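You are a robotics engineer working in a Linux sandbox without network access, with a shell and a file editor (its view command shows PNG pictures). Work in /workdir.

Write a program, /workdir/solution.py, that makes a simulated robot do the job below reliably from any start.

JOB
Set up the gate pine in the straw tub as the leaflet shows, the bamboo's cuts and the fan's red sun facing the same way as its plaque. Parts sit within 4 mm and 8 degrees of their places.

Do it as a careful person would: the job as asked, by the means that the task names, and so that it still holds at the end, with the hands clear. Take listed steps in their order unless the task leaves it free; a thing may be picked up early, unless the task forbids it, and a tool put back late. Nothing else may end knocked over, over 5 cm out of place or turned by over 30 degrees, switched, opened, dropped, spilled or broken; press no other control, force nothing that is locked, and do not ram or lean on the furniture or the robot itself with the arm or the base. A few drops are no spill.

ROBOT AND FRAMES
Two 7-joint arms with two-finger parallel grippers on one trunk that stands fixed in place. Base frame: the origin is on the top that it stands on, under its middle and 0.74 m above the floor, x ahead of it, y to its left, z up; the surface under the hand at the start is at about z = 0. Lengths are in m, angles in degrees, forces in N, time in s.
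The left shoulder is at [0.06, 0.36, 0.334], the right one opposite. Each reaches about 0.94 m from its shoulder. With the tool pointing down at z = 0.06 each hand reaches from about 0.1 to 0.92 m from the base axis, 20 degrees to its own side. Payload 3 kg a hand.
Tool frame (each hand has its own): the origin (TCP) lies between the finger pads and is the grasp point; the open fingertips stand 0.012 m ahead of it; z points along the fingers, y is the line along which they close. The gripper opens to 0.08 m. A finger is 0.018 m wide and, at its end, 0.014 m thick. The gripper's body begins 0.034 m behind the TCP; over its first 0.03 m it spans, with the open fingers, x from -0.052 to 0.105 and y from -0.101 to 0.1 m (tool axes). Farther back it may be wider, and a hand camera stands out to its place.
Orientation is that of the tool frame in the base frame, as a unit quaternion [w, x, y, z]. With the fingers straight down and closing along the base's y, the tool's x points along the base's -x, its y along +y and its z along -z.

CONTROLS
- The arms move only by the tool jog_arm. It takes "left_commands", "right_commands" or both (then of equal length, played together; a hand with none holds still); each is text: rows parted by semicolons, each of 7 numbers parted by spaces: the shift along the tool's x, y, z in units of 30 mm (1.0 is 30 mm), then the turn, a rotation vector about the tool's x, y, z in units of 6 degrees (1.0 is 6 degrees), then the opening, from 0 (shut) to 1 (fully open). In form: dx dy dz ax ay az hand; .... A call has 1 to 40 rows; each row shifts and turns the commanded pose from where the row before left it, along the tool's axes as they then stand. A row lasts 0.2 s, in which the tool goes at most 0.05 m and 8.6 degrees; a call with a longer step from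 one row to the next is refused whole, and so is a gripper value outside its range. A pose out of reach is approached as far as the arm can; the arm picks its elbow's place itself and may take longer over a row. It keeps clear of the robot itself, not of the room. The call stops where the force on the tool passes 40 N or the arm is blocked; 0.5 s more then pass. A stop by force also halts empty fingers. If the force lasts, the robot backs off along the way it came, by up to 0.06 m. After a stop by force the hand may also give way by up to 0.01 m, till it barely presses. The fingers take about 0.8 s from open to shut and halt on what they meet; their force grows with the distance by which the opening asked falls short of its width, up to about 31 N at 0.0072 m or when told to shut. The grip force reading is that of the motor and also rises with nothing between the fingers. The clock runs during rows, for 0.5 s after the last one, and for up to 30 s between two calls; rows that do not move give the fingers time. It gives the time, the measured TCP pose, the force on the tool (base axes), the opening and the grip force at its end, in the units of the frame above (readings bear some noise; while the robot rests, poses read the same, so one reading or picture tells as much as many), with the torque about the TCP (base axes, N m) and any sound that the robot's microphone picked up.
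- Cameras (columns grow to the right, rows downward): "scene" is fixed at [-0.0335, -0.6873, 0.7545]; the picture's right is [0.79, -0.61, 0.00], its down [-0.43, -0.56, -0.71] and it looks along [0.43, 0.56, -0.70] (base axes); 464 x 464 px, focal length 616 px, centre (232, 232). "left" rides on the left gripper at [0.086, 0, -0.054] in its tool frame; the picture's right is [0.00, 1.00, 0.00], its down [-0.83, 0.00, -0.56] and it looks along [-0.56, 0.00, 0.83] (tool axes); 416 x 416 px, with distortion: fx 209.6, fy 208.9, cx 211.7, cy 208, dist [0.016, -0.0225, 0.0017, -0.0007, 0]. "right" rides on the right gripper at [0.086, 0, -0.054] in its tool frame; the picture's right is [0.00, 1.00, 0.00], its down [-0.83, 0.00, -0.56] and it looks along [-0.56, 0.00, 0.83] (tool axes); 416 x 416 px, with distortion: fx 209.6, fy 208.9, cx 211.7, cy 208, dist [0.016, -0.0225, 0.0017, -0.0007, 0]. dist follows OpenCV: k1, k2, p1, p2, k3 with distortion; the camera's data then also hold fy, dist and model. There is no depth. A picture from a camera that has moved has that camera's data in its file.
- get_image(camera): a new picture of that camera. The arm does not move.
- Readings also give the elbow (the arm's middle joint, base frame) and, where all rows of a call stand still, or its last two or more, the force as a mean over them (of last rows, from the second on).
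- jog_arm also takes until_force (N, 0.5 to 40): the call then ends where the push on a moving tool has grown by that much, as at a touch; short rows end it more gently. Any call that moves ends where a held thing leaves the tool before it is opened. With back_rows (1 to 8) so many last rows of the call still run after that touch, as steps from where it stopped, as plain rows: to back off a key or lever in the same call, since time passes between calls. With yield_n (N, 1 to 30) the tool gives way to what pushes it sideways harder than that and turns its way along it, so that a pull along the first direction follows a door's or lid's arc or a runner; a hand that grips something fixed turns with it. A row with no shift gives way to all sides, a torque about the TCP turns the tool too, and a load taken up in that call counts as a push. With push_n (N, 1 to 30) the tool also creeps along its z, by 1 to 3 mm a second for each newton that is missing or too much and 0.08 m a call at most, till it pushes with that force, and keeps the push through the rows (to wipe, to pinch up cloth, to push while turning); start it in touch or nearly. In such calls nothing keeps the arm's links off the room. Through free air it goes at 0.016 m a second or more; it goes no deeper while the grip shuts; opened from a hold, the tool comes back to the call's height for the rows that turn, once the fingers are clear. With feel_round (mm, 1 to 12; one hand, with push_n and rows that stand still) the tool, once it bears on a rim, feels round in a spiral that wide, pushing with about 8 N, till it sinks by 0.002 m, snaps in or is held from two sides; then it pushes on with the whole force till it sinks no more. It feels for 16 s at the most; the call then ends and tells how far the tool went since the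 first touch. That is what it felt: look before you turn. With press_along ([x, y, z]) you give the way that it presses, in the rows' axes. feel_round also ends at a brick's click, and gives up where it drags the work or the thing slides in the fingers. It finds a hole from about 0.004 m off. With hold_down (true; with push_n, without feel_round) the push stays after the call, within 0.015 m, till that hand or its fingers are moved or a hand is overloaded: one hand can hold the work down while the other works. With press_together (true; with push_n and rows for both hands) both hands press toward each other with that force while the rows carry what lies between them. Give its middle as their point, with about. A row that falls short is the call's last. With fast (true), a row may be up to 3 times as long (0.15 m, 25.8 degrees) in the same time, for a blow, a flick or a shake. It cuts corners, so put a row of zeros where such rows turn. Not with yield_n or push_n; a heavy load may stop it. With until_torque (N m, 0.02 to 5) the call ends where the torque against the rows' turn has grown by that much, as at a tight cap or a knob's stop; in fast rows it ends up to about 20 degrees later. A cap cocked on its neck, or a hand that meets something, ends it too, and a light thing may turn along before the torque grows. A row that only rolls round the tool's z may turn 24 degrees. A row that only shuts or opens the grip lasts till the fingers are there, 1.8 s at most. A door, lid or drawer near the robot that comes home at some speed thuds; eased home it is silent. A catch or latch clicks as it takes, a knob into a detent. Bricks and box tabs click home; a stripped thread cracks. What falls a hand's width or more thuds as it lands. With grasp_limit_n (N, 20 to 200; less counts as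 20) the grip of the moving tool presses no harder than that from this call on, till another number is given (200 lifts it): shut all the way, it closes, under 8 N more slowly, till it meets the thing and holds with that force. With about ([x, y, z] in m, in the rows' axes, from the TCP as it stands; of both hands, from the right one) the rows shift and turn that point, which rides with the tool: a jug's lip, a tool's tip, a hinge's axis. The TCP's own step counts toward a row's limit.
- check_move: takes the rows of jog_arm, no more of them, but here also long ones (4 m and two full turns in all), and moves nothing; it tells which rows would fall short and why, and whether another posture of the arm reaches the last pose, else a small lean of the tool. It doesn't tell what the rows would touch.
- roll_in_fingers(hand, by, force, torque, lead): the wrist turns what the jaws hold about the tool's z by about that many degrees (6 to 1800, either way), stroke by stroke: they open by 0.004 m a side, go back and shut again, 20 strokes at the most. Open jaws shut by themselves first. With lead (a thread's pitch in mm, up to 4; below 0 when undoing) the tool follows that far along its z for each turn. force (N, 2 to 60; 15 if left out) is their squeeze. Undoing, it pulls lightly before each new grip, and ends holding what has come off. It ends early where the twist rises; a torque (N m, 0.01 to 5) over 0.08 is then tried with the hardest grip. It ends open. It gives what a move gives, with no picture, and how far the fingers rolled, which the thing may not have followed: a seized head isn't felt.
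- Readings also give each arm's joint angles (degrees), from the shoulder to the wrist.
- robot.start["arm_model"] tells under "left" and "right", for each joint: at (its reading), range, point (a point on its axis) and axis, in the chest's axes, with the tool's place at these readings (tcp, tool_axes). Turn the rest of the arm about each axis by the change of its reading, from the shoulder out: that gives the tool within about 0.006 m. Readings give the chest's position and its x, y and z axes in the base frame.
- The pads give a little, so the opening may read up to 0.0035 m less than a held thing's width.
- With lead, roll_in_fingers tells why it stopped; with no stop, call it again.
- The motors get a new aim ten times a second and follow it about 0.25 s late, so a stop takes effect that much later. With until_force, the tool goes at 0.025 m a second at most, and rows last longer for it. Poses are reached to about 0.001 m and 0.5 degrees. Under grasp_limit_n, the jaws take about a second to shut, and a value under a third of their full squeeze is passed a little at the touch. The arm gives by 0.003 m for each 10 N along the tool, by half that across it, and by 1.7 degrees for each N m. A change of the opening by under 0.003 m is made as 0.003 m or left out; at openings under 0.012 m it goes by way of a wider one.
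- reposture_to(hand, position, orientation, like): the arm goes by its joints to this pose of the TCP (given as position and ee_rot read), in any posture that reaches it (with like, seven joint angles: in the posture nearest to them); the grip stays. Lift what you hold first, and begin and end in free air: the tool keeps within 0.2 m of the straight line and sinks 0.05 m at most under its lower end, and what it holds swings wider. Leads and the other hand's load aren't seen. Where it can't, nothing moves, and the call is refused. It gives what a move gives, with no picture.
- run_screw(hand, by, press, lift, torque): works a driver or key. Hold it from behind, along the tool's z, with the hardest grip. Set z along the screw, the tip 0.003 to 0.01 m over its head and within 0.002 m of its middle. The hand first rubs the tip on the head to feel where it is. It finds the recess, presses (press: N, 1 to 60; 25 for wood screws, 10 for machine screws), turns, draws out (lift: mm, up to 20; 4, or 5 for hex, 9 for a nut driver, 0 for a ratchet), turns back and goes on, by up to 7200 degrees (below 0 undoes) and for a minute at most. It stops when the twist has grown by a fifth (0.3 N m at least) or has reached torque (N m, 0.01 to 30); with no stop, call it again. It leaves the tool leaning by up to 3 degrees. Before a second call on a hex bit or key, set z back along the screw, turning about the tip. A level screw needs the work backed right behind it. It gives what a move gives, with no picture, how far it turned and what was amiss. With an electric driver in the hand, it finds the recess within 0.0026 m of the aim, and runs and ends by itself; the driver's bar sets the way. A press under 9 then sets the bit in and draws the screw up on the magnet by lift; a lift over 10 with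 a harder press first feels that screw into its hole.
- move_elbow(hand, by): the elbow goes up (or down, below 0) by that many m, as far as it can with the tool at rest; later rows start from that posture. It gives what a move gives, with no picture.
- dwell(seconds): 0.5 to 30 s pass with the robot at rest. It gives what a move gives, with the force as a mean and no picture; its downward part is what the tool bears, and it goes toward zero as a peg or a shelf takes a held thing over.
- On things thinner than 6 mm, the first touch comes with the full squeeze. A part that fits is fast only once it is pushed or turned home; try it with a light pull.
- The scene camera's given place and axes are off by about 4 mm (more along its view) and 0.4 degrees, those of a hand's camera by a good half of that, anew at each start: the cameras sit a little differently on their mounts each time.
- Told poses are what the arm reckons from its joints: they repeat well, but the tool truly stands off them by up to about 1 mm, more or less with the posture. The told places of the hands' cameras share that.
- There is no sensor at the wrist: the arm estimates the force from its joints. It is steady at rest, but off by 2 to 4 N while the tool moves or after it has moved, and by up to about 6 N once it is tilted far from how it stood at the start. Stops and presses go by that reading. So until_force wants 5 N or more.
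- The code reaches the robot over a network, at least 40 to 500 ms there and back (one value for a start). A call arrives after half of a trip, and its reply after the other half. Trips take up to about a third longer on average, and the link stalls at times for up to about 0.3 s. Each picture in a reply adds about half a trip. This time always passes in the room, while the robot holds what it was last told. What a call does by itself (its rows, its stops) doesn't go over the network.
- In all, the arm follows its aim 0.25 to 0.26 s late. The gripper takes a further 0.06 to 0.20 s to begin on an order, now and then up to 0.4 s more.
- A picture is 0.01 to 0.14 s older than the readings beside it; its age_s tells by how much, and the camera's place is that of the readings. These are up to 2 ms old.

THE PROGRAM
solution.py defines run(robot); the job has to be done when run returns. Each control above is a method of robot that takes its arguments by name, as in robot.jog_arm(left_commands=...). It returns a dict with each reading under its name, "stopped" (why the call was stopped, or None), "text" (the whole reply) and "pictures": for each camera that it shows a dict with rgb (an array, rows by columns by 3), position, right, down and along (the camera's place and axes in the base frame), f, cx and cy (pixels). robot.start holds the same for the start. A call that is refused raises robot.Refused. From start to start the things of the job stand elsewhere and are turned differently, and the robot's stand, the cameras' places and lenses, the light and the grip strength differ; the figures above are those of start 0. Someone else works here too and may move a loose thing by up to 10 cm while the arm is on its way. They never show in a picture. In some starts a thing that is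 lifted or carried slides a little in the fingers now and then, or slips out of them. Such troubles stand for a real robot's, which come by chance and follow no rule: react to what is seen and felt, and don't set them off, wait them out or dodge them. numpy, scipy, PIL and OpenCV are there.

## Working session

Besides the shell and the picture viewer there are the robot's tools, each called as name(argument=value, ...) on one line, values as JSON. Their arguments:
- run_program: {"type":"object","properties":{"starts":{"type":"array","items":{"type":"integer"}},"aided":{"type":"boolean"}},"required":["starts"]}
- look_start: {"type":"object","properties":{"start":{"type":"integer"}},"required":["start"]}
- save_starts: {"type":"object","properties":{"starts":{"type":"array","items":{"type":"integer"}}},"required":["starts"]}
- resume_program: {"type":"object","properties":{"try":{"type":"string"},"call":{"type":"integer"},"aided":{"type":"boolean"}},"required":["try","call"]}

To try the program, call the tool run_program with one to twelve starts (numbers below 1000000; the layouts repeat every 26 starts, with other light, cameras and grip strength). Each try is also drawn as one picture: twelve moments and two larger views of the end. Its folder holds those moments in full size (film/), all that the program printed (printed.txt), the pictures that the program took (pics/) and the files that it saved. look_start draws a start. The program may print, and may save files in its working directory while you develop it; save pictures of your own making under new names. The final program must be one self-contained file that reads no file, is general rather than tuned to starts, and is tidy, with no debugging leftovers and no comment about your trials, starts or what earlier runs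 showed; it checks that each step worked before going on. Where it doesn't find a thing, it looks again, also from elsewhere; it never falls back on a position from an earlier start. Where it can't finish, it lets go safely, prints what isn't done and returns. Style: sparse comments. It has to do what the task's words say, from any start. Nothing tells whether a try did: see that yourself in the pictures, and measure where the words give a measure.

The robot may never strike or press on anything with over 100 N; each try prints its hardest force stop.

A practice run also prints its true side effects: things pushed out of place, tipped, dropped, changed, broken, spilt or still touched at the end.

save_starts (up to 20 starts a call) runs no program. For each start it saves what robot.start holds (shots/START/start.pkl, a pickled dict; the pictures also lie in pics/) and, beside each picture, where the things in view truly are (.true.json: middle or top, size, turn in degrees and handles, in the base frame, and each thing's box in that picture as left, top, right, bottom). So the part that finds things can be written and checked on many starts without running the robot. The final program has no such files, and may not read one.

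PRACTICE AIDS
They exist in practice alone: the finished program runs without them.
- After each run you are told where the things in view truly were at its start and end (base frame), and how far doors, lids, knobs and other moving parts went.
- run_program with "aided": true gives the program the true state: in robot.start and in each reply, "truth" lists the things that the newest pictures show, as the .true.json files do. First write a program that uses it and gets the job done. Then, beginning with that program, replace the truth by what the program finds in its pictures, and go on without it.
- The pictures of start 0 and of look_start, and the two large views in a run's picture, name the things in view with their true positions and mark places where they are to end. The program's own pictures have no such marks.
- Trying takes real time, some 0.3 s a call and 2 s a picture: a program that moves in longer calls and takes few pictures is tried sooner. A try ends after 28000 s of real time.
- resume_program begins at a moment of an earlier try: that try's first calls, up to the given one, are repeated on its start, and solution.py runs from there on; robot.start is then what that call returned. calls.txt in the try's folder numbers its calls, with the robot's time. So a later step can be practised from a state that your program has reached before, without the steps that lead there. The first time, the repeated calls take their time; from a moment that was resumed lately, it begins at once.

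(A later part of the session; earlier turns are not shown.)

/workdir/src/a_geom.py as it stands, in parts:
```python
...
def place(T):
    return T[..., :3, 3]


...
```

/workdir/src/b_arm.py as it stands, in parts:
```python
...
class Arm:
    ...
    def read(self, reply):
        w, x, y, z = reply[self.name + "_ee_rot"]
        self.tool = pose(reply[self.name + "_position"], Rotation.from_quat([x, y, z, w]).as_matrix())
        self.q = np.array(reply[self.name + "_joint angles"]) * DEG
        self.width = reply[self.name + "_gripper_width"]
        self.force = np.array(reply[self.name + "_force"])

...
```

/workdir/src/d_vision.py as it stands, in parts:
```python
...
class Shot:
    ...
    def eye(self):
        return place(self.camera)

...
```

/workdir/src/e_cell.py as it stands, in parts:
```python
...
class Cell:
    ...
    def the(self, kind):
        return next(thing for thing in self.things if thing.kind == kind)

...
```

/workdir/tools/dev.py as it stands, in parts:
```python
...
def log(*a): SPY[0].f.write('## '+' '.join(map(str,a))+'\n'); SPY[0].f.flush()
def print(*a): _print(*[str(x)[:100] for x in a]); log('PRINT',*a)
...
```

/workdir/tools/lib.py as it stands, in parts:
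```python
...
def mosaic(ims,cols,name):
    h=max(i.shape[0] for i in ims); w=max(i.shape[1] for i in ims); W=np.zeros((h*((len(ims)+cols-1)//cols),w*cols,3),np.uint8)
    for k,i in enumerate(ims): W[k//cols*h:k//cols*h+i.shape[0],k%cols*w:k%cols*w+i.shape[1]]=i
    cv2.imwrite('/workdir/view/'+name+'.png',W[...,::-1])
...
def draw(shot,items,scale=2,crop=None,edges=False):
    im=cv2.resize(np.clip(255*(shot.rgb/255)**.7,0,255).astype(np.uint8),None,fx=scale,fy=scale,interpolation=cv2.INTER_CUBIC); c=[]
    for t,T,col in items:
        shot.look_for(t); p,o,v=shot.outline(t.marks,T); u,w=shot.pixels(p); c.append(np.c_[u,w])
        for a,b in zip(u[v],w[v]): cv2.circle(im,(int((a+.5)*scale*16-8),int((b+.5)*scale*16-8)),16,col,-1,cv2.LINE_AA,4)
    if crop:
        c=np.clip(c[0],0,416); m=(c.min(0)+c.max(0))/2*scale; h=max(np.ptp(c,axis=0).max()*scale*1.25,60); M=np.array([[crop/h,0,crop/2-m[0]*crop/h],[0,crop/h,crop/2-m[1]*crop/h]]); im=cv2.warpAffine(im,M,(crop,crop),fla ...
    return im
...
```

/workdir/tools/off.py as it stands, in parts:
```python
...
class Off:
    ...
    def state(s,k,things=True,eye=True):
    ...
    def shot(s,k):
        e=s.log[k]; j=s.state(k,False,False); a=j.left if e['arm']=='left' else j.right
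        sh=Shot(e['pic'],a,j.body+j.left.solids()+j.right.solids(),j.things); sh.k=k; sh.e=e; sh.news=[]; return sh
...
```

```bash
cd /workdir && grep "^##" runs/027_start157/spy.txt | cut -c4-190 | grep -v "^NEWS" | sed -n 1,140p
```

```text
overview
overview
find tub q0.72 e[-2.7, -1.4, -0.5] t0.0 y0.6
find leaflet q0.88 e[1.8, -0.2, -0.5] t0.0 y-0.2
find corner q0.76 [ 0.801  0.787 -0.   ]
find sprig stand q0.69 e[-2.0, -0.3, -0.0] t0.0 y0.1
find pole stand q0.60 e[-1.3, -1.7, -0.0] t0.0 y0.1
find pot q0.67 e[1.4, 2.3, 0.0] t0.0 y0.0
find twine q0.69 e[1.6, 2.6, -0.0] t0.0 y0.0
find tall pole q0.69 e[-3.2, -3.0, 2.5] t1.0 y-133.7 !!!
find medium pole q0.73 e[-2.5, -2.3, 10.6] t0.6 y-4.3 !!!
find short pole q0.60 e[-1.4, -2.1, 5.9] t0.7 y3.0 !!!
find ring q0.88 e[-2.9, -3.6, -0.5] t0.0 y0.0
find pine q0.77 e[-0.6, -0.9, 8.4] t0.2 y0.0 !!!
find pine q0.77 e[-1.1, 0.9, 7.2] t2.4 y0.0 !!!
find berry q0.88 e[-0.9, -0.3, 9.2] t-1.0 y0.0 !!!
find cabbage q0.53 e[1.6, -0.6, 7.5] t-1.0 y0.0 !!!
find fan q0.41 e[-0.7, -3.0, 11.8] t1.0 y0.4 !!!
calibrated e[-1.3, 0.3, -0.5] t0.0 y0.7 [[-1.6, -1.0, 6.5], [-0.1, -0.3, 3.7]]
poles ['e[-1.8, 0.7, 0.8] t1.2 y2.0', 'e[-1.8, -0.0, 0.2] t0.5 y0.5', 'e[-1.8, 0.2, -0.2] t0.5 y-2.1']
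===== tall pole tall pole t=139
fit tall pole [16, 17] ok q [0.64, 0.74] sd [0.81, 0.72, 0.53] 0.8 e[-1.9, 2.5, 0.1] t0.8 y1.2 tub 
plan_pick tall pole tall pole left price 1.6 at [0.0, 0.0, 204.0] lean 38 w28 cpu 1
plan_place left price 0.3 at [-1.0, -0.0, 204.0] lean 38 w29 
insert
fit tall pole [21, 22, 20] ok q [0.85, 0.88, 0.55] sd [0.42, 0.45, 0.39] 1.3 e[-1.0, 0.4, 1.4] t0.4 y0.8 tub e[-0.6, 0.9, -0.5] t0.0 y0.5
gauge 5.1
plan_place left price 0.3 at [-1.0, 0.0, 202.0] lean 38 w29 again
slippage 0.0 e[-1.2, 0.7, 1.9] t0.1 y-0.1
fit tall pole [26, 27] ok q [0.76, 0.72] sd [0.61, 0.54, 0.31] 0.6 e[-2.8, -2.1, 0.9] t0.2 y-0.4 tub e[-3.3, -1.5, -0.5] t0.0 y0.7
misfit tall pole 0.09 [-0.7  0.4  0.4] -0.1
plan_pick medium pole medium pole left price 4.3 at [2.0, 3.0, 84.0] lean 77 w28 cpu 4
plan_pick short pole short pole None cpu 1
plan_pick short pole short pole left price 8.5 at [3.0, -2.0, 94.0] lean 64 w28 cpu 5
SNUG short pole 8.5
plan_pick short pole short pole left price 11.8 at [0.0, 0.0, 114.0] lean 38 w28 cpu 5
plan_pick medium pole medium pole left price 4.7 at [-3.0, -1.0, 129.0] lean 64 w28 cpu 2
===== medium pole medium pole t=234
fit medium pole [28, 29] ok q [0.71, 0.72] sd [0.71, 0.72, 0.44] 0.7 e[-0.9, -0.7, 0.1] t0.5 y-0.1 tub 
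plan_pick medium pole medium pole right price 4.8 at [0.0, 0.0, 150.0] lean 25 w28 cpu 3
plan_place right price 2.8 at [-0.0, -0.0, 148.0] lean 25 w29 
insert
fit medium pole [33, 34, 32] ok q [0.45, 0.85, 0.69] sd [0.38, 0.46, 0.23] 0.6 e[-1.5, -0.6, 0.8] t0.4 y0.0 tub e[-2.5, -0.4, -0.5] t0.0 y0.9
gauge 2.6
plan_place right price 2.7 at [-1.0, 0.0, 148.0] lean 26 w29 again
slippage 0.0 e[-1.6, -0.6, 0.7] t-0.6 y0.6
fit medium pole [38, 39] ok q [0.65, 0.76] sd [0.63, 0.49, 0.25] 0.5 e[-2.8, -2.2, 1.0] t0.2 y0.1 tub e[-3.1, -1.7, -0.5] t0.0 y0.7
misfit medium pole 0.17 [-0.3  0.5  1. ] 1.4
===== short pole short pole t=360
fit short pole [40, 41] ok q [0.67, 0.61] sd [0.78, 0.61, 0.44] 0.6 e[-0.8, 3.5, 1.3] t0.9 y0.0 tub 
plan_pick short pole short pole left price 9.1 at [3.0, -2.0, 94.0] lean 64 w28 cpu 5
plan_place left price 7.3 at [3.0, -2.0, 95.0] lean 64 w28 
plan_handover ('right price 0.0 at [-3.0, 2.0, 50.0] lean 64 w28', np.float64(13.7)) cpu 2
insert
fit short pole [45, 46, 44] ok q [0.74, 0.79, 0.55] sd [0.44, 0.42, 0.23] 0.6 e[-0.7, 0.1, 1.2] t-0.4 y0.8 tub e[-1.2, 0.4, -0.5] t0.0 y0.6
gauge 3.9
plan_place None again
PRINT the left arm has no way down with the short pole
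plan_place None 
plan_handover ('right price 0.0 at [-2.0, 3.0, 49.0] lean 77 w28', np.float64(18.3)) cpu 1
plan_place None 
plan_handover ('right price 0.0 at [-2.0, 3.0, 49.0] lean 77 w28', np.float64(13.6)) cpu 2
SNUG left 13.6
hand_over
fit short pole [49, 50, 48] ok q [0.44, 0.88, 0.51] sd [0.44, 0.4, 0.32] 0.4 e[-1.1, 0.2, 0.4] t-0.7 y2.0 tub 
gauge 7.9
plan_place None 
plan_handover ('right price 0.0 at [-2.0, 3.0, 49.0] lean 77 w28', np.float64(18.3)) cpu 1
plan_place None 
plan_handover ('right price 0.0 at [-2.0, 3.0, 49.0] lean 77 w28', np.float64(13.6)) cpu 2
SNUG left 13.6
hand_over
fit short pole [53, 54, 52] ok q [0.44, 0.88, 0.49] sd [0.42, 0.41, 0.32] 0.4 e[-1.2, 0.1, 0.7] t-0.8 y1.8 tub 
gauge 1.0
slippage 0.0 e[-1.2, 0.1, 0.7] t-0.8 y1.8
plan_place None 
plan_handover ('left price 0.0 at [3.0, -3.0, 115.0] lean 77 w28', np.float64(16.8)) cpu 1
plan_place None 
plan_handover ('left price 0.0 at [3.0, -2.0, 116.0] lean 64 w28', np.float64(12.1)) cpu 1
SNUG right 12.1
hand_over
fit short pole [59, 60, 58] ok q [0.79, 0.79, 0.3] sd [0.41, 0.45, 0.39] 0.5 e[-0.9, -2.8, 1.9] t0.7 y0.2 tub 
gauge 5.0
slippage 0.0 e[-0.9, -2.8, 1.9] t0.7 y0.2
plan_place None 
plan_handover ('right price 0.0 at [-2.0, 3.0, 71.0] lean 77 w28', np.float64(21.3)) cpu 1
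plan_place left price 7.2 at [2.0, -4.0, 116.0] lean 64 w28 
plan_handover ('right price 0.0 at [-3.0, 2.0, 72.0] lean 64 w28', np.float64(16.6)) cpu 2
SNUG left 7.2
insert
fit short pole [65, 66, 64] ok q [0.61, 0.59, 0.42] sd [0.43, 0.41, 0.31] 0.9 e[-1.0, -0.0, 0.6] t0.5 y0.4 tub e[-0.7, 0.9, -0.5] t0.0 y0.8
gauge 6.2
plan_place None again
plan_place None 
plan_handover None cpu 1
plan_place None 
plan_handover ('right price 0.0 at [-3.0, 3.0, 71.0] lean 77 w28', np.float64(16.7)) cpu 2
SNUG left 16.7
hand_over
fit short pole [69, 70, 68] ok q [0.58, 0.81, 0.57] sd [0.47, 0.39, 0.37] 0.5 e[-1.3, 2.5, -0.5] t0.1 y0.1 tub 
gauge 3.6
slippage 0.0 e[-1.3, 2.3, -0.6] t0.1 y0.1
plan_place None 
plan_handover None cpu 1
plan_place None 
plan_handover ('left price 0.0 at [3.0, -2.0, 116.0] lean 64 w28', np.float64(15.2)) cpu 1
SNUG right 15.2
hand_over
fit short pole [75, 76, 74] ok q [0.76, 0.8, 0.26] sd [0.4, 0.42, 0.38] 0.4 e[-2.1, -2.5, 1.7] t-0.1 y0.3 tub 
gauge 6.2
plan_place None 
plan_handover None cpu 1
plan_place None 
plan_handover ('left price 0.0 at [3.0, -2.0, 116.0] lean 64 w28', np.float64(15.6)) cpu 1
SNUG right 15.6
hand_over
fit short pole [79, 80, 78] ok q [0.75, 0.79, 0.31] sd [0.39, 0.43, 0.36] 0.4 e[-2.1, -1.9, 1.5] t-0.5 y0.8 tub 
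gauge 1.3
slippage 0.0 e[-2.0, -1.9, 1.3] t-0.5 y0.8
plan_place None 
plan_handover None cpu 1
plan_place left price 7.5 at [2.0, -2.0, 116.0] lean 64 w28 
plan_handover ('right price 0.0 at [-3.0, 2.0, 72.0] lean 64 w28', np.float64(19.7)) cpu 2
SNUG left 7.5
insert
fit short pole [85, 86, 84] ok q [0.65, 0.61, 0.39] sd [0.42, 0.4, 0.3] 0.7 e[-1.0, -0.5, 0.7] t0.6 y1.1 tub e[-0.9, 1.1, -0.5] t0.0 y0.7
gauge 6.0
plan_place None again
plan_place None 
plan_handover ('right price 0.0 at [-3.0, 3.0, 71.0] lean 77 w28', np.float64(24.3)) cpu 1
plan_place None 
plan_handover ('right price 0.0 at [-3.0, 3.0, 71.0] lean 77 w28', np.float64(19.7)) cpu 2
SNUG left 19.7
hand_over
fit short pole [89, 90, 88] ok q [0.57, 0.81, 0.6] sd [0.47, 0.39, 0.37] 0.5 e[-1.3, 2.4, -0.5] t-0.0 y-0.2 tub 
gauge 3.6
slippage 0.0 e[-1.3, 2.5, -0.6] t-0.0 y-0.2
plan_place None 
plan_handover ('left price 0.0 at [3.0, -3.0, 115.0] lean 77 w28', np.float64(22.8)) cpu 1
plan_place None 
```

```bash
cd /workdir && grep -n "" runs/027_start186/spy.txt | sed -n '/===== berry berry t=1347/,/===== tall pole tall pole t=16/p' | grep "##\|get_image" | cut -c1-200 | head -70; cat tools/off.py; cat tools/lib.py
```

```text
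759:## ===== berry berry t=1347
765:611 get_image {'camera': 'right'} shot 147
771:617 get_image {'camera': 'right'} shot 148
772:## fit berry [147, 148] ok q [0.86, 0.76] sd [0.47, 0.54, 0.48] 0.0 e[-0.0, 1.6, 0.0] t0.5 y0.0 tub 
773:## plan_pick berry berry right price 14.9 at [1.0, 7.0, 65.0] lean 90 w10 cpu 22
774:## plan_pick berry berry right price 13.7 at [1.0, 0.0, 100.0] lean 30 w36 cpu 24
775:## SHOVE ('berry', 'left', np.float64(0.8), array([ 0.197, -0.321,  0.074]), array([ 0.018, -0.03 ,  0.   ]))
782:624 get_image {'camera': 'left'} shot 149
791:633 get_image {'camera': 'right'} shot 150
794:636 get_image {'camera': 'right'} shot 151
795:## fit berry [150, 151] ok q [0.49, 0.47] sd [0.56, 0.65, 0.56] 0.0 e[-32.1, 380.4, 74.7] t0.0 y0.0 !!! tub 
796:## plan_pick berry berry left price 3.8 at [1.0, 3.0, 65.0] lean 90 w10 cpu 7
803:643 get_image {'camera': 'left'} shot 152
804:## PRINT the berry has moved
809:648 get_image {'camera': 'right'} shot 153
814:653 get_image {'camera': 'right'} shot 154
815:## fit berry [153, 154] NO q [0.35, 0.28] sd [0.65, 0.83, 1.68] 0.0 e[-26.4, 420.2, 68.9] t-29.0 y0.0 !!! tub 
819:657 get_image {'camera': 'right'} shot 155
820:## fit berry [153, 154, 155] NO q [0.29, 0.26, 0.29] sd [0.9, 0.88, 0.73] 0.0 e[-12.0, 387.7, 16.5] t8.0 y0.0 !!! tub 
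824:661 get_image {'camera': 'right'} shot 156
825:## fit berry [153, 154, 155, 156] NO q [0.29, 0.22, 0.22, 0.14] sd [0.74, 0.82, 0.82] 0.0 e[-9.5, 382.8, 18.8] t5.5 y0.0 !!! tub 
828:664 get_image {'camera': 'left'} shot 157
829:## fit berry [153, 154, 155, 156, 157] NO q [0.27, 0.23, 0.19, 0.14, 0.07] sd [0.71, 0.67, 0.9] 0.0 e[-5.7, 376.5, 19.7] t4.1 y0.0 !!! tub 
830:## overview
837:671 get_image {'camera': 'left'} shot 158
840:674 get_image {'camera': 'left'} shot 159
844:678 get_image {'camera': 'left'} shot 160
847:681 get_image {'camera': 'left'} shot 161
850:684 get_image {'camera': 'right'} shot 162
852:686 get_image {'camera': 'right'} shot 163
855:689 get_image {'camera': 'right'} shot 164
858:692 get_image {'camera': 'right'} shot 165
860:## find berry q0.87 e[-1.0, 0.4, -1.9] t-3.5 y0.0
863:696 get_image {'camera': 'right'} shot 166
866:699 get_image {'camera': 'right'} shot 167
867:## fit berry [166, 167] ok q [0.9, 0.91] sd [0.51, 0.49, 0.43] 0.0 e[-0.6, 0.9, -0.2] t-0.5 y0.0 tub 
868:## plan_pick berry berry right price 3.6 at [1.0, 1.0, 100.0] lean 54 w36 cpu 6
872:703 get_image {'camera': 'right'} shot 168
876:707 get_image {'camera': 'left'} shot 169
877:## plan_place right price 1.8 at [-1.0, -1.0, 100.0] lean 54 w36 
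878:## insert
885:714 get_image {'camera': 'right'} shot 170
888:717 get_image {'camera': 'left'} shot 171
893:722 get_image {'camera': 'left'} shot 172
894:## fit berry [171, 172, 170] ok q [0.71, 0.74, 0.7] sd [0.48, 0.41, 0.29] 0.0 e[-0.3, -0.2, 0.2] t0.8 y0.0 tub e[-1.2, 0.3, -0.5] t0.0 y-0.1
895:## gauge 1.2
896:## plan_place right price 1.5 at [-2.0, -0.0, 100.0] lean 55 w36 again
898:724 get_image {'camera': 'left'} shot 173
900:726 get_image {'camera': 'left'} shot 174
901:727 get_image {'camera': 'right'} shot 175
902:## slippage 0.0 e[-0.2, 0.4, 0.2] t-0.7 y0.0
913:738 get_image {'camera': 'left'} shot 176
917:742 get_image {'camera': 'left'} shot 177
918:## fit berry [176, 177] ok q [0.6, 0.71] sd [1.08, 0.92, 0.57] 0.0 e[-2.8, -0.5, 1.6] t0.6 y0.0 tub e[-2.0, -1.7, -0.5] t0.0 y0.1
919:## misfit berry 0.07 [ 0.3 -0.2  1.6] -0.2
920:## ===== tall pole tall pole t=1664
# exec it: offline replay helpers for runs logged by dev.py
exec(open('/workdir/tools/lib.py').read())
for _f in('e_cell','e_look','f_grasp','g_job'): exec(compile(open(f'/workdir/src/{_f}.py').read(),_f,'exec'))
class Off:
    def __init__(s,run):
        s.dir=glob.glob(f'/workdir/runs/*{run}')[-1]; s.d=load(s.dir+'/data.pkl'); s.start=s.d['start']; s.log=s.d['log']; s.job=Job(s)
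        for a in s.job.arms: a.gain=grey_gain(next(e for e in s.log if e['arm']==a.name)['pic']['rgb'])
    def state(s,k,things=True,eye=True):
        e=s.log[k]; j=s.job
        for a in j.arms:
            a.q,a.tool,a.width=e['q'][a.name],e['tool'][a.name],e['width'][a.name]
            if eye: a.eye=e['eye'][a.name]
            if things: a.held=None
        if things:
            for t,x in zip(j.things,e['things']):
                t.pose,t.lost=x[1],x[2]; t.hole=x[4] if len(x)>4 else None
                for a in j.arms:
                    if a.name in x[3]: a.held,a.grip,a.span=t,inverse(t.pose)@a.tool,a.width+PADS
            if not j.tub.lost: j.unseen=[]
        return j
    def shot(s,k):
        e=s.log[k]; j=s.state(k,False,False); a=j.left if e['arm']=='left' else j.right
        sh=Shot(e['pic'],a,j.body+j.left.solids()+j.right.solids(),j.things); sh.k=k; sh.e=e; sh.news=[]; return sh
def true_of(kind,truth): return [true_pose(x)[1] for x in truth if NAMES.get(x['name'])==kind]
import pickle,glob,sys,time,os
for _f in ['src/a_geom.py','src/b_arm.py','src/c_things.py','tools/truth.py']+(['src/d_vision.py'] if os.path.exists('/workdir/src/d_vision.py') else []): exec(compile(open('/workdir/'+_f).read(),_f,'exec'))
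class Any:
    def __init__(s,*a): pass
class U(pickle.Unpickler):
    def find_class(s,m,n):
        try: return super().find_class(m,n)
        except Exception: return Any
def load(f):
    d=U(open(f,'rb')).load()
    for e in d.get('log',[]):
        if e['pic']['rgb'].ndim<3: e['pic']['rgb']=cv2.imdecode(e['pic']['rgb'],1)
    return d
def mosaic(ims,cols,name):
    h=max(i.shape[0] for i in ims); w=max(i.shape[1] for i in ims); W=np.zeros((h*((len(ims)+cols-1)//cols),w*cols,3),np.uint8)
    for k,i in enumerate(ims): W[k//cols*h:k//cols*h+i.shape[0],k%cols*w:k%cols*w+i.shape[1]]=i
    cv2.imwrite('/workdir/view/'+name+'.png',W[...,::-1])
def shots_of(d,pick=lambda e:True,arms=None,things=()):
    arms=arms or {n:Arm(n,d['start']) for n in('left','right')}
    for n,a in arms.items(): a.gain=grey_gain(next(e for e in d['log'] if e['arm']==n)['pic']['rgb'])
    out=[]
    for k,e in enumerate(d['log']):
        if not pick(e): continue
        for n,a in arms.items():
            if isinstance(e['q'],dict): a.q,a.tool,a.width=e['q'][n],e['tool'][n] if isinstance(e['tool'],dict) else a.frames(e['q'][n])[7],e['width'][n] if isinstance(e['width'],dict) else .08
            elif n==e['arm']: a.q,a.tool,a.width=e['q'],e['tool'],e['width']
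            else: a.q=REST
        a=arms[e['arm']]; o=arms['left' if a.name=='right' else 'right']
        s=Shot(e['pic'],a,a.solids()+a.base+o.base+o.solids()+POST,things); s.e=e; s.k=k; out.append(s)
    return out,arms
def draw(shot,items,scale=2,crop=None,edges=False):
    im=cv2.resize(np.clip(255*(shot.rgb/255)**.7,0,255).astype(np.uint8),None,fx=scale,fy=scale,interpolation=cv2.INTER_CUBIC); c=[]
    for t,T,col in items:
        shot.look_for(t); p,o,v=shot.outline(t.marks,T); u,w=shot.pixels(p); c.append(np.c_[u,w])
        for a,b in zip(u[v],w[v]): cv2.circle(im,(int((a+.5)*scale*16-8),int((b+.5)*scale*16-8)),16,col,-1,cv2.LINE_AA,4)
    if crop:
        c=np.clip(c[0],0,416); m=(c.min(0)+c.max(0))/2*scale; h=max(np.ptp(c,axis=0).max()*scale*1.25,60); M=np.array([[crop/h,0,crop/2-m[0]*crop/h],[0,crop/h,crop/2-m[1]*crop/h]]); im=cv2.warpAffine(im,M,(crop,crop),flags=cv2.INTER_AREA)
    return im
def resid(t,s,reach=2):
    c,r,pl,w=find_edges(t,s,reach); seen=apply(inverse(s.camera)@t.pose,c); return c,((seen*pl).sum(-1)+r)*1000,w
DATA=[f for f in sorted(glob.glob('/workdir/runs/01[24]*/data.pkl'))+sorted(glob.glob('/workdir/runs/009*/data.pkl')) if f.split('/')[-2] not in('009_start50','009_start51')]
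def tip(t): return apply(t.pose,np.array([0*Z,t.token]))
def setup(d):
    things=[]; S,arms=shots_of(d,things=things); C=[s for s in S if s.e['tag'] in('cal','tub')]
    tub=Thing('tub',[true_pose(x)[1] for x in C[-1].e['truth'] if x['name']=='straw tub'][0]); adjust([tub],C,(8,4,2,2),list(arms.values())); return S,things,tub
```

```bash
cd /workdir && sed -n 773,806p runs/027_start186/spy.txt | cut -c1-220; cat > /tmp/a.py <<'E'
exec(open('/workdir/tools/off.py').read())
o=Off('027_start186'); ims=[]
for k in (148,149,150,151,152,153):
    j=o.state(k+1); s=o.shot(k); b=j.the('berry'); print(k,place(o.state(k).the('berry').pose).round(3),[ (x['centre']) for x in o.log[k]['truth'] if 'berry' in x['name']], s.eye.round(3))
    j=o.state(k+1)
    ims.append(draw(s,[(b,b.pose,(255,255,0))],scale=1))
mosaic(ims,3,'a186')
E
python3 /tmp/a.py
```

```text
## plan_pick berry berry right price 14.9 at [1.0, 7.0, 65.0] lean 90 w10 cpu 22
## plan_pick berry berry right price 13.7 at [1.0, 0.0, 100.0] lean 30 w36 cpu 24
## SHOVE ('berry', 'left', np.float64(0.8), array([ 0.197, -0.321,  0.074]), array([ 0.018, -0.03 ,  0.   ]))
618 jog_arm {'right_commands': '-0.1009 -0.2652 -0.1845 0.0164 0.0245 -0.0017 1.0000'} t=1400.3 p=[0.2523, -0.4253, 0.1052] q=[51, 17, -62, 154, 9, 73, 96] w=0.0802 F=[2.4, -0.1, -1.9]  
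619 reposture_to {'hand': 'right', 'like': [26, -19, -31, 140, 4, 86, 48]} t=1402.3 p=[0.3902, -0.3613, 0.3] q=[24, -19, -29, 140, 5, 86, 48] w=0.0802 F=[-0.6, -2.9, -2.8]  
620 reposture_to {'hand': 'right', 'like': [0, -55, 0, 125, 0, 100, 0]} t=1404.3 p=[0.3031, -0.3596, 0.6027] q=[0, -55, 0, 125, 0, 100, 0] w=0.0802 F=[0.0, -2.0, -2.5]  
621 jog_arm {'left_commands': '2 rows'} t=1406.0 p=[0.3039, 0.3602, 0.6028] q=[0, -55, 0, 125, 0, 100, 0] w=0.0 F=[-0.5, -0.8, -1.0]  
622 reposture_to {'hand': 'left', 'like': [17, -7, 19, 118, 27, 63, 22]} t=1408.2 p=[0.4587, -0.0223, 0.4087] q=[17, -7, 20, 118, 27, 64, 22] w=0.0 F=[-0.1, 0.1, 0.0]  
623 reposture_to {'hand': 'left', 'like': [35, 42, 39, 110, 55, 27, 44]} t=1410.5 p=[0.2302, -0.2848, 0.1158] q=[35, 42, 39, 110, 55, 27, 44] w=0.0 F=[0.9, -0.1, 0.6]  
624 get_image {'camera': 'left'} shot 149
625 jog_arm {'left_commands': '15 rows', 'until_force': 10} t=1414.5 p=[0.1976, -0.3208, 0.0747] q=[41, 50, 38, 103, 54, 22, 44] w=0.0 F=[0.6, 0.0, -1.0]  
626 jog_arm {'left_commands': '14 rows', 'until_force': 10} t=1418.0 p=[0.2169, -0.356, 0.0743] q=[45, 54, 34, 94, 49, 26, 50] w=0.0 F=[0.2, 1.0, 0.8]  
627 jog_arm {'left_commands': '16 rows'} t=1421.9 p=[0.2469, -0.3149, 0.1162] q=[38, 45, 35, 103, 51, 30, 48] w=0.0 F=[0.6, -0.1, -0.4]  
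628 reposture_to {'hand': 'left', 'like': [19, -5, 18, 114, 26, 65, 24]} t=1424.2 p=[0.4692, -0.0278, 0.4228] q=[19, -5, 18, 114, 26, 64, 24] w=0.0 F=[0.9, -0.6, -0.7]  
629 reposture_to {'hand': 'left', 'like': [0, -55, 0, 125, 0, 100, 0]} t=1426.5 p=[0.303, 0.3602, 0.6028] q=[0, -55, 0, 125, 0, 100, 0] w=0.0 F=[-0.8, -1.0, -0.7]  
630 jog_arm {'left_commands': '2 rows'} t=1428.4 p=[0.3033, 0.3601, 0.6028] q=[0, -55, 0, 125, 0, 100, 0] w=0.0794 F=[0.3, -1.2, -0.8]  
631 reposture_to {'hand': 'right', 'like': [-14, -21, 0, 138, 0, 83, 20]} t=1430.3 p=[0.4065, -0.4449, 0.3347] q=[-13, -21, -1, 137, 0, 84, 20] w=0.0802 F=[-0.2, -2.0, -1.2]  
632 reposture_to {'hand': 'right', 'like': [-27, 13, 0, 150, 0, 67, 39]} t=1432.2 p=[0.2714, -0.4717, 0.0776] q=[-26, 13, -2, 150, 0, 67, 39] w=0.0802 F=[1.4, -1.4, -2.0]  
633 get_image {'camera': 'right'} shot 150
634 reposture_to {'hand': 'right', 'like': [-12, 14, -59, 165, 48, 69, -28]} t=1435.4 p=[0.1857, -0.4996, 0.0792] q=[-10, 14, -60, 164, 49, 70, -28] w=0.0802 F=[1.7, -1.6, -3.8]  
635 jog_arm {'right_commands': '-0.2574 -0.1106 0.1961 0.0131 -0.0261 -0.0114 1.0000'} t=1436.3 p=[0.1861, -0.5002, 0.0686] q=[-12, 18, -57, 164, 52, 70, -31] w=0.0802 F=[1.1, -2.4, -2.9]  
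636 get_image {'camera': 'right'} shot 151
## fit berry [150, 151] ok q [0.49, 0.47] sd [0.56, 0.65, 0.56] 0.0 e[-32.1, 380.4, 74.7] t0.0 y0.0 !!! tub 
## plan_pick berry berry left price 3.8 at [1.0, 3.0, 65.0] lean 90 w10 cpu 7
637 jog_arm {'right_commands': '0.2417 0.1197 -0.1909 0.0039 -0.0017 -0.0162 1.0000'} t=1445.2 p=[0.1862, -0.4998, 0.0785] q=[-10, 14, -60, 165, 49, 69, -28] w=0.0802 F=[1.4, -3.0, -4.5]  
638 reposture_to {'hand': 'right', 'like': [-5, -20, -30, 145, 24, 84, -14]} t=1447.1 p=[0.3726, -0.4611, 0.3028] q=[-5, -21, -30, 145, 24, 84, -14] w=0.0802 F=[1.8, 0.6, -2.7]  
639 reposture_to {'hand': 'right', 'like': [0, -55, 0, 125, 0, 100, 0]} t=1449.7 p=[0.3045, -0.3601, 0.6026] q=[0, -55, 0, 125, 0, 100, 0] w=0.0802 F=[1.0, -0.3, -1.1]  
640 jog_arm {'left_commands': '2 rows'} t=1451.4 p=[0.3033, 0.3601, 0.6027] q=[0, -55, 0, 125, 0, 100, 0] w=0.0243 F=[-0.3, -1.6, -1.6]  
641 reposture_to {'hand': 'left', 'like': [27, -1, 9, 96, 8, 87, -14]} t=1454.0 p=[0.4876, 0.0171, 0.4882] q=[25, -1, 11, 96, 8, 87, -14] w=0.0243 F=[0.8, -1.4, -1.0]  
642 reposture_to {'hand': 'left', 'like': [53, 53, 19, 67, 16, 74, -28]} t=1456.4 p=[0.282, -0.3273, 0.1504] q=[52, 54, 20, 67, 14, 74, -27] w=0.0243 F=[1.5, -1.6, 0.4]  
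643 get_image {'camera': 'left'} shot 152
## PRINT the berry has moved
644 reposture_to {'hand': 'left', 'like': [26, -1, 10, 96, 7, 87, -14]} t=1459.5 p=[0.4878, 0.0166, 0.4871] q=[30, 0, 6, 96, 7, 87, -14] w=0.0243 F=[0.9, -2.6, 0.4]  
645 reposture_to {'hand': 'left', 'like': [0, -55, 0, 125, 0, 100, 0]} t=1461.9 p=[0.3033, 0.36, 0.6033] q=[0, -55, 0, 125, 0, 100, 0] w=0.0243 F=[0.9, -1.4, 0.3]  
148 [ 0.178 -0.436  0.004] [[0.195, -0.393, 0.04]] [ 0.326 -0.357  0.1  ]
149 [ 0.177 -0.436  0.003] [[0.195, -0.393, 0.04]] [ 0.202 -0.278  0.214]
150 [ 0.195 -0.467  0.003] [[0.278, -0.713, 0.018]] [ 0.295 -0.421  0.161]
151 [ 0.195 -0.467  0.003] [[0.278, -0.713, 0.018]] [ 0.154 -0.481  0.162]
152 [ 0.248 -0.394  0.093] [[0.278, -0.713, 0.018]] [ 0.306 -0.241  0.196]
153 [ 0.248 -0.394  0.093] [[0.278, -0.713, 0.018]] [ 0.345 -0.277  0.187]
```

View /workdir/view/a186.png

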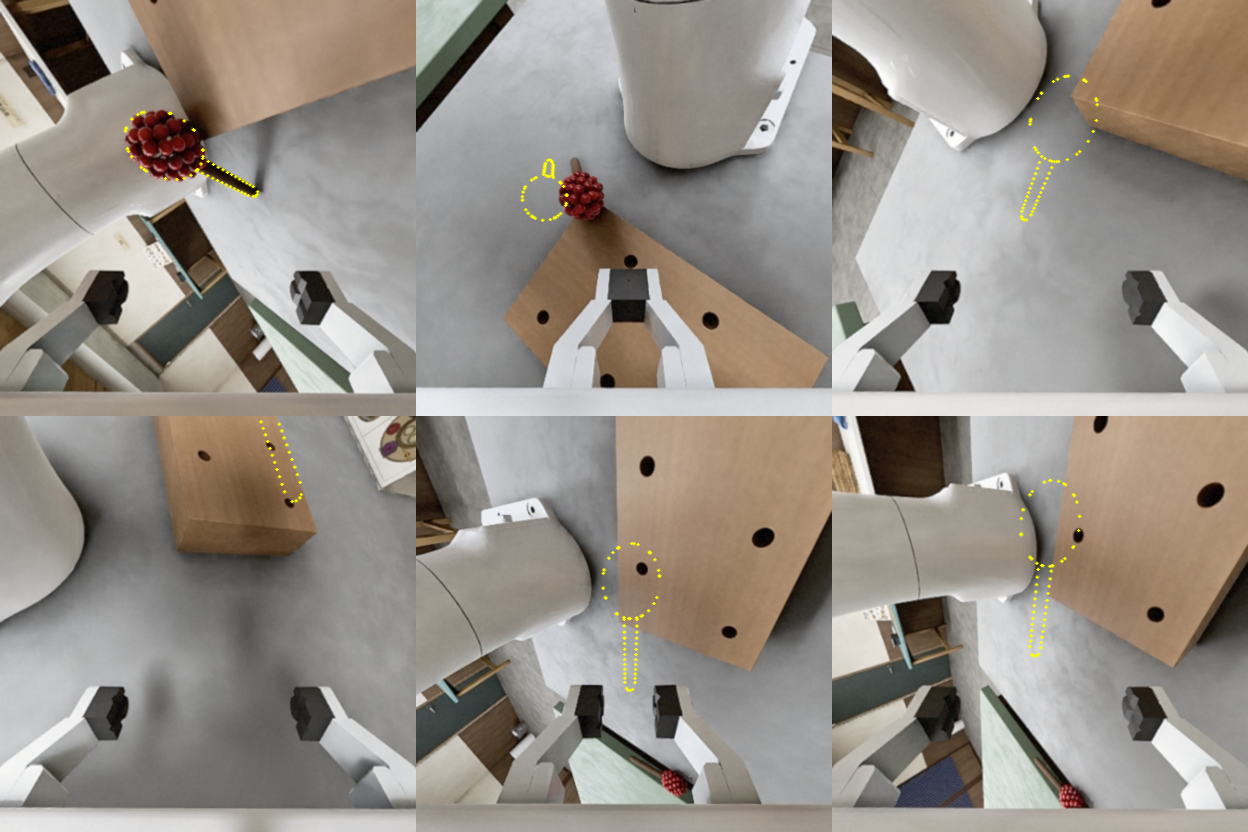

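```bash
cd /workdir && for s in 157 168; do echo "--- $s"; grep -A22 "SHOVE ('tub'" runs/027_start$s/spy.txt | cut -c1-260; done; grep -B3 -A3 "did not get through" runs/027_start168/spy.txt | cut -c1-260
```

```text
--- 157
## SHOVE ('tub', 'right', np.float64(0.7), array([0.144, 0.099, 0.049]), array([0.035, 0.   , 0.   ]))
482 jog_arm {'right_commands': '2 rows'} t=1068.4 p=[0.4756, -0.4347, 0.082] q=[-22, 18, 18, 137, -36, 52, -101] w=0.0 F=[-0.2, -2.5, 1.7]  
483 reposture_to {'hand': 'right', 'like': [-9, 20, 45, 125, -30, 51, -85]} t=1075.7 p=[0.4992, -0.0653, 0.1617] q=[-7, 20, 44, 125, -30, 51, -85] w=0.0 F=[1.3, -0.3, -0.3]  
484 reposture_to {'hand': 'right', 'like': [5, 22, 72, 113, -24, 50, -69]} t=1077.5 p=[0.2421, 0.2321, 0.3164] q=[6, 22, 72, 113, -23, 50, -70] w=0.0 F=[-0.3, -1.9, -0.5]  
485 reposture_to {'hand': 'right', 'like': [-4, 23, 82, 136, -52, 50, -78]} t=1079.1 p=[0.1894, 0.1162, 0.188] q=[-4, 23, 82, 137, -52, 49, -79] w=0.0 F=[1.1, -0.6, 1.9]  
486 reposture_to {'hand': 'right', 'like': [-3, 27, 86, 141, -53, 50, -80]} t=1080.1 p=[0.1322, 0.099, 0.1734] q=[-4, 26, 86, 141, -52, 50, -80] w=0.0 F=[1.2, -1.4, 1.0]  
487 jog_arm {'right_commands': '5 rows'} t=1081.8 p=[0.132, 0.0999, 0.1131] q=[11, 30, 68, 140, -62, 45, -74] w=0.0 F=[1.3, -0.8, 0.3]  
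488 get_image {'camera': 'right'} shot 119
489 jog_arm {'right_commands': '15 rows', 'until_force': 10} t=1085.8 p=[0.1439, 0.0986, 0.0498] q=[20, 38, 55, 137, -74, 42, -67] w=0.0 F=[-0.1, -0.6, 1.7]  
490 jog_arm {'right_commands': '14 rows', 'until_force': 10} t=1087.9 p=[0.155, 0.0992, 0.0496] q=[20, 38, 55, 136, -73, 42, -69] w=0.0 F=[-1.1, -1.2, -0.5]  stopped in row 7 (right hand): the force on the tool changed by as much as was asked; the commanded po
491 jog_arm {'right_commands': '16 rows'} t=1091.7 p=[0.1377, 0.0988, 0.1131] q=[11, 29, 68, 140, -61, 44, -75] w=0.0 F=[-0.6, -1.0, -0.2]  
492 reposture_to {'hand': 'right', 'like': [12, 23, 64, 136, -60, 43, -76]} t=1097.5 p=[0.196, 0.1244, 0.1452] q=[13, 22, 63, 136, -59, 43, -77] w=0.0 F=[-1.6, -1.0, -0.1]  
493 reposture_to {'hand': 'right', 'like': [17, 16, 56, 131, -55, 41, -61]} t=1098.7 p=[0.2497, 0.1536, 0.1929] q=[18, 15, 55, 131, -55, 40, -62] w=0.0 F=[0.0, -1.3, -0.9]  
494 reposture_to {'hand': 'right', 'like': [22, 12, 53, 132, -56, 42, -59]} t=1099.7 p=[0.2453, 0.153, 0.2054] q=[23, 12, 52, 132, -56, 42, -59] w=0.0 F=[0.4, 0.1, -1.2]  
495 reposture_to {'hand': 'right', 'like': [97, -30, -34, 91, 36, 128, 11]} t=1102.9 p=[0.1503, -0.1042, 0.7315] q=[94, -29, -32, 90, 37, 129, 10] w=0.0 F=[-1.4, 0.4, 0.7]  
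496 reposture_to {'hand': 'right', 'like': [0, -55, 0, 125, 0, 100, 0]} t=1106.4 p=[0.3038, -0.3595, 0.6028] q=[0, -55, 0, 125, 0, 100, 0] w=0.0 F=[-0.2, 0.6, -0.5]  
497 jog_arm {'right_commands': '2 rows'} t=1108.2 p=[0.3038, -0.3594, 0.6029] q=[0, -55, 0, 125, 0, 100, 0] w=0.0796 F=[-0.2, 0.6, -0.6]  
498 reposture_to {'hand': 'right', 'like': [2, -21, -4, 136, -32, 68, 40]} t=1110.2 p=[0.493, -0.4587, 0.3848] q=[2, -21, -4, 135, -32, 68, 40] w=0.0796 F=[-1.3, -1.2, -0.6]  
499 reposture_to {'hand': 'right', 'like': [5, 12, -9, 146, -64, 36, 81]} t=1112.0 p=[0.4816, -0.4431, 0.09] q=[5, 12, -9, 146, -64, 36, 81] w=0.0796 F=[0.8, -2.3, 1.5]  
500 get_image {'camera': 'right'} shot 120
501 reposture_to {'hand': 'right', 'like': [-9, 9, -3, 149, -13, 25, -59]} t=1116.8 p=[0.4787, -0.4518, 0.0947] q=[-12, 9, 0, 149, -13, 25, -59] w=0.0796 F=[-0.4, -2.1, -1.2]  
502 get_image {'camera': 'right'} shot 121
## fit short pole [120, 121] ok q [0.68, 0.85] sd [0.49, 0.45, 0.44] 0.8 e[-1.4, 0.9, 0.4] t-0.3 y-1.7 tub 
--- 168
## SHOVE ('tub', 'right', np.float64(0.5), array([ 0.437, -0.084,  0.049]), array([-0.027,  0.022,  0.   ]))
368 jog_arm {'right_commands': '2 rows'} t=878.8 p=[0.4757, -0.0496, 0.1323] q=[5, 16, 28, 135, 38, 31, -129] w=0.0 F=[0.4, 3.2, 2.7]  
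369 reposture_to {'hand': 'right', 'like': [7, -15, 10, 126, 23, 65, -7]} t=882.6 p=[0.5165, -0.1653, 0.4079] q=[4, -15, 12, 126, 24, 65, -7] w=0.0 F=[-0.6, 1.9, 0.4]  
370 reposture_to {'hand': 'right', 'like': [28, 11, 2, 137, 24, 42, 9]} t=884.1 p=[0.4529, -0.0958, 0.1311] q=[28, 11, 2, 137, 24, 42, 9] w=0.0 F=[0.4, 3.7, 0.7]  
371 jog_arm {'right_commands': '2 rows'} t=885.2 p=[0.4524, -0.0967, 0.1103] q=[28, 14, 3, 137, 25, 40, 8] w=0.0 F=[-0.2, 2.8, 1.9]  
372 get_image {'camera': 'right'} shot 86
373 jog_arm {'right_commands': '15 rows', 'until_force': 10} t=889.1 p=[0.4378, -0.085, 0.0497] q=[28, 22, 5, 137, 29, 30, 6] w=0.0 F=[0.8, 2.9, 1.4]  
374 jog_arm {'right_commands': '14 rows', 'until_force': 10} t=891.0 p=[0.4309, -0.0778, 0.05] q=[29, 22, 6, 137, 29, 30, 7] w=0.0 F=[2.4, 2.6, -0.1]  stopped in row 6 (right hand): the force on the tool changed by as much as was asked; the commanded pose now 
375 jog_arm {'right_commands': '14 rows'} t=894.4 p=[0.4491, -0.0921, 0.112] q=[28, 14, 4, 137, 25, 39, 9] w=0.0 F=[1.5, 3.7, -0.8]  
376 reposture_to {'hand': 'right', 'like': [0, -55, 0, 125, 0, 100, 0]} t=897.3 p=[0.3037, -0.3602, 0.6031] q=[0, -55, 0, 125, 0, 100, 0] w=0.0 F=[-1.1, 2.5, 1.0]  
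377 jog_arm {'right_commands': '2 rows'} t=899.1 p=[0.3036, -0.3603, 0.6032] q=[0, -55, 0, 125, 0, 100, 0] w=0.0801 F=[-1.2, 2.5, 1.0]  
378 reposture_to {'hand': 'right', 'like': [10, -14, 7, 123, 12, 70, 6]} t=901.3 p=[0.5171, -0.1876, 0.408] q=[9, -14, 8, 123, 12, 70, 5] w=0.0801 F=[0.6, 1.7, 2.4]  
379 reposture_to {'hand': 'right', 'like': [19, 27, 14, 121, 23, 40, 11]} t=903.3 p=[0.5028, -0.0214, 0.0899] q=[18, 28, 16, 121, 22, 40, 12] w=0.0801 F=[0.7, 2.9, 0.8]  
380 get_image {'camera': 'right'} shot 87
381 reposture_to {'hand': 'right', 'like': [9, -14, 8, 123, 12, 70, 5]} t=906.0 p=[0.5169, -0.1883, 0.4081] q=[8, -14, 8, 123, 12, 70, 5] w=0.0801 F=[1.0, 3.0, 1.7]  
382 reposture_to {'hand': 'right', 'like': [18, 1, 8, 129, 32, 53, -82]} t=908.8 p=[0.5076, -0.0805, 0.2683] q=[18, 1, 8, 129, 33, 52, -82] w=0.0801 F=[2.0, 2.4, 2.2]  
383 reposture_to {'hand': 'right', 'like': [27, 16, 7, 135, 53, 35, -169]} t=911.7 p=[0.4543, -0.0374, 0.1186] q=[25, 16, 10, 135, 52, 35, -169] w=0.0801 F=[1.9, 1.9, 2.8]  
384 jog_arm {'right_commands': '2 rows'} t=912.7 p=[0.4525, -0.0321, 0.0997] q=[25, 19, 10, 134, 54, 33, -170] w=0.0801 F=[1.5, 2.5, 2.1]  
385 get_image {'camera': 'right'} shot 88
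## fit pine [87, 88] ok q [0.62, 0.54] sd [0.74, 0.75, 0.5] 0.0 e[-0.6, -1.0, 1.8] t0.7 y0.0 tub 
## plan_pick pine right pine left price 10.2 at [5.0, -6.0, 11.0] lean 105 w10 cpu 18
386 jog_arm {'right_commands': '2 rows'} t=933.0 p=[0.4536, -0.0373, 0.1186] q=[25, 16, 10, 135, 52, 35, -168] w=0.0801 F=[1.5, 3.4, 1.7]  
387 reposture_to {'hand': 'right', 'like': [12, -20, 5, 130, 26, 67, -84]} t=935.9 p=[0.4803, -0.158, 0.4118] q=[14, -20, 3, 130, 25, 67, -84] w=0.0801 F=[0.6, 4.2, 1.2]  
393 get_image {'camera': 'left'} shot 89
## NEWS tub e[-0.3, -0.7, -0.5] t0.0 y-0.1
394 jog_arm {'left_commands': '17 rows', 'until_force': 12} t=949.4 p=[0.4454, -0.0733, 0.0537] q=[53, 41, -4, 99, -1, 63, -63] w=0.0231 F=[3.4, -1.4, 0.8]  stopped in row 12 (left hand): the force on the tool changed by as much as was asked; the commanded pos
## PRINT the left arm did not get through: stopped in row 12 (left hand): the force on the tool changed by as much as was asked; the commanded pose now lies on the row's line, as far along as the tool got
395 jog_arm {'left_commands': '6 rows'} t=951.4 p=[0.4597, -0.0998, 0.1279] q=[53, 38, -4, 91, -2, 74, -63] w=0.0237 F=[0.1, 1.0, 1.3]  
396 reposture_to {'hand': 'left', 'like': [26, -8, -2, 108, -1, 87, -31]} t=954.3 p=[0.5081, 0.1567, 0.4597] q=[31, -8, -6, 108, -2, 87, -31] w=0.0237 F=[1.0, 0.6, 1.5]  
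397 reposture_to {'hand': 'left', 'like': [0, -55, 0, 125, 0, 100, 0]} t=956.4 p=[0.3035, 0.3596, 0.6032] q=[0, -55, 0, 125, 0, 100, 0] w=0.0237 F=[-1.0, -1.6, 0.9]  
```

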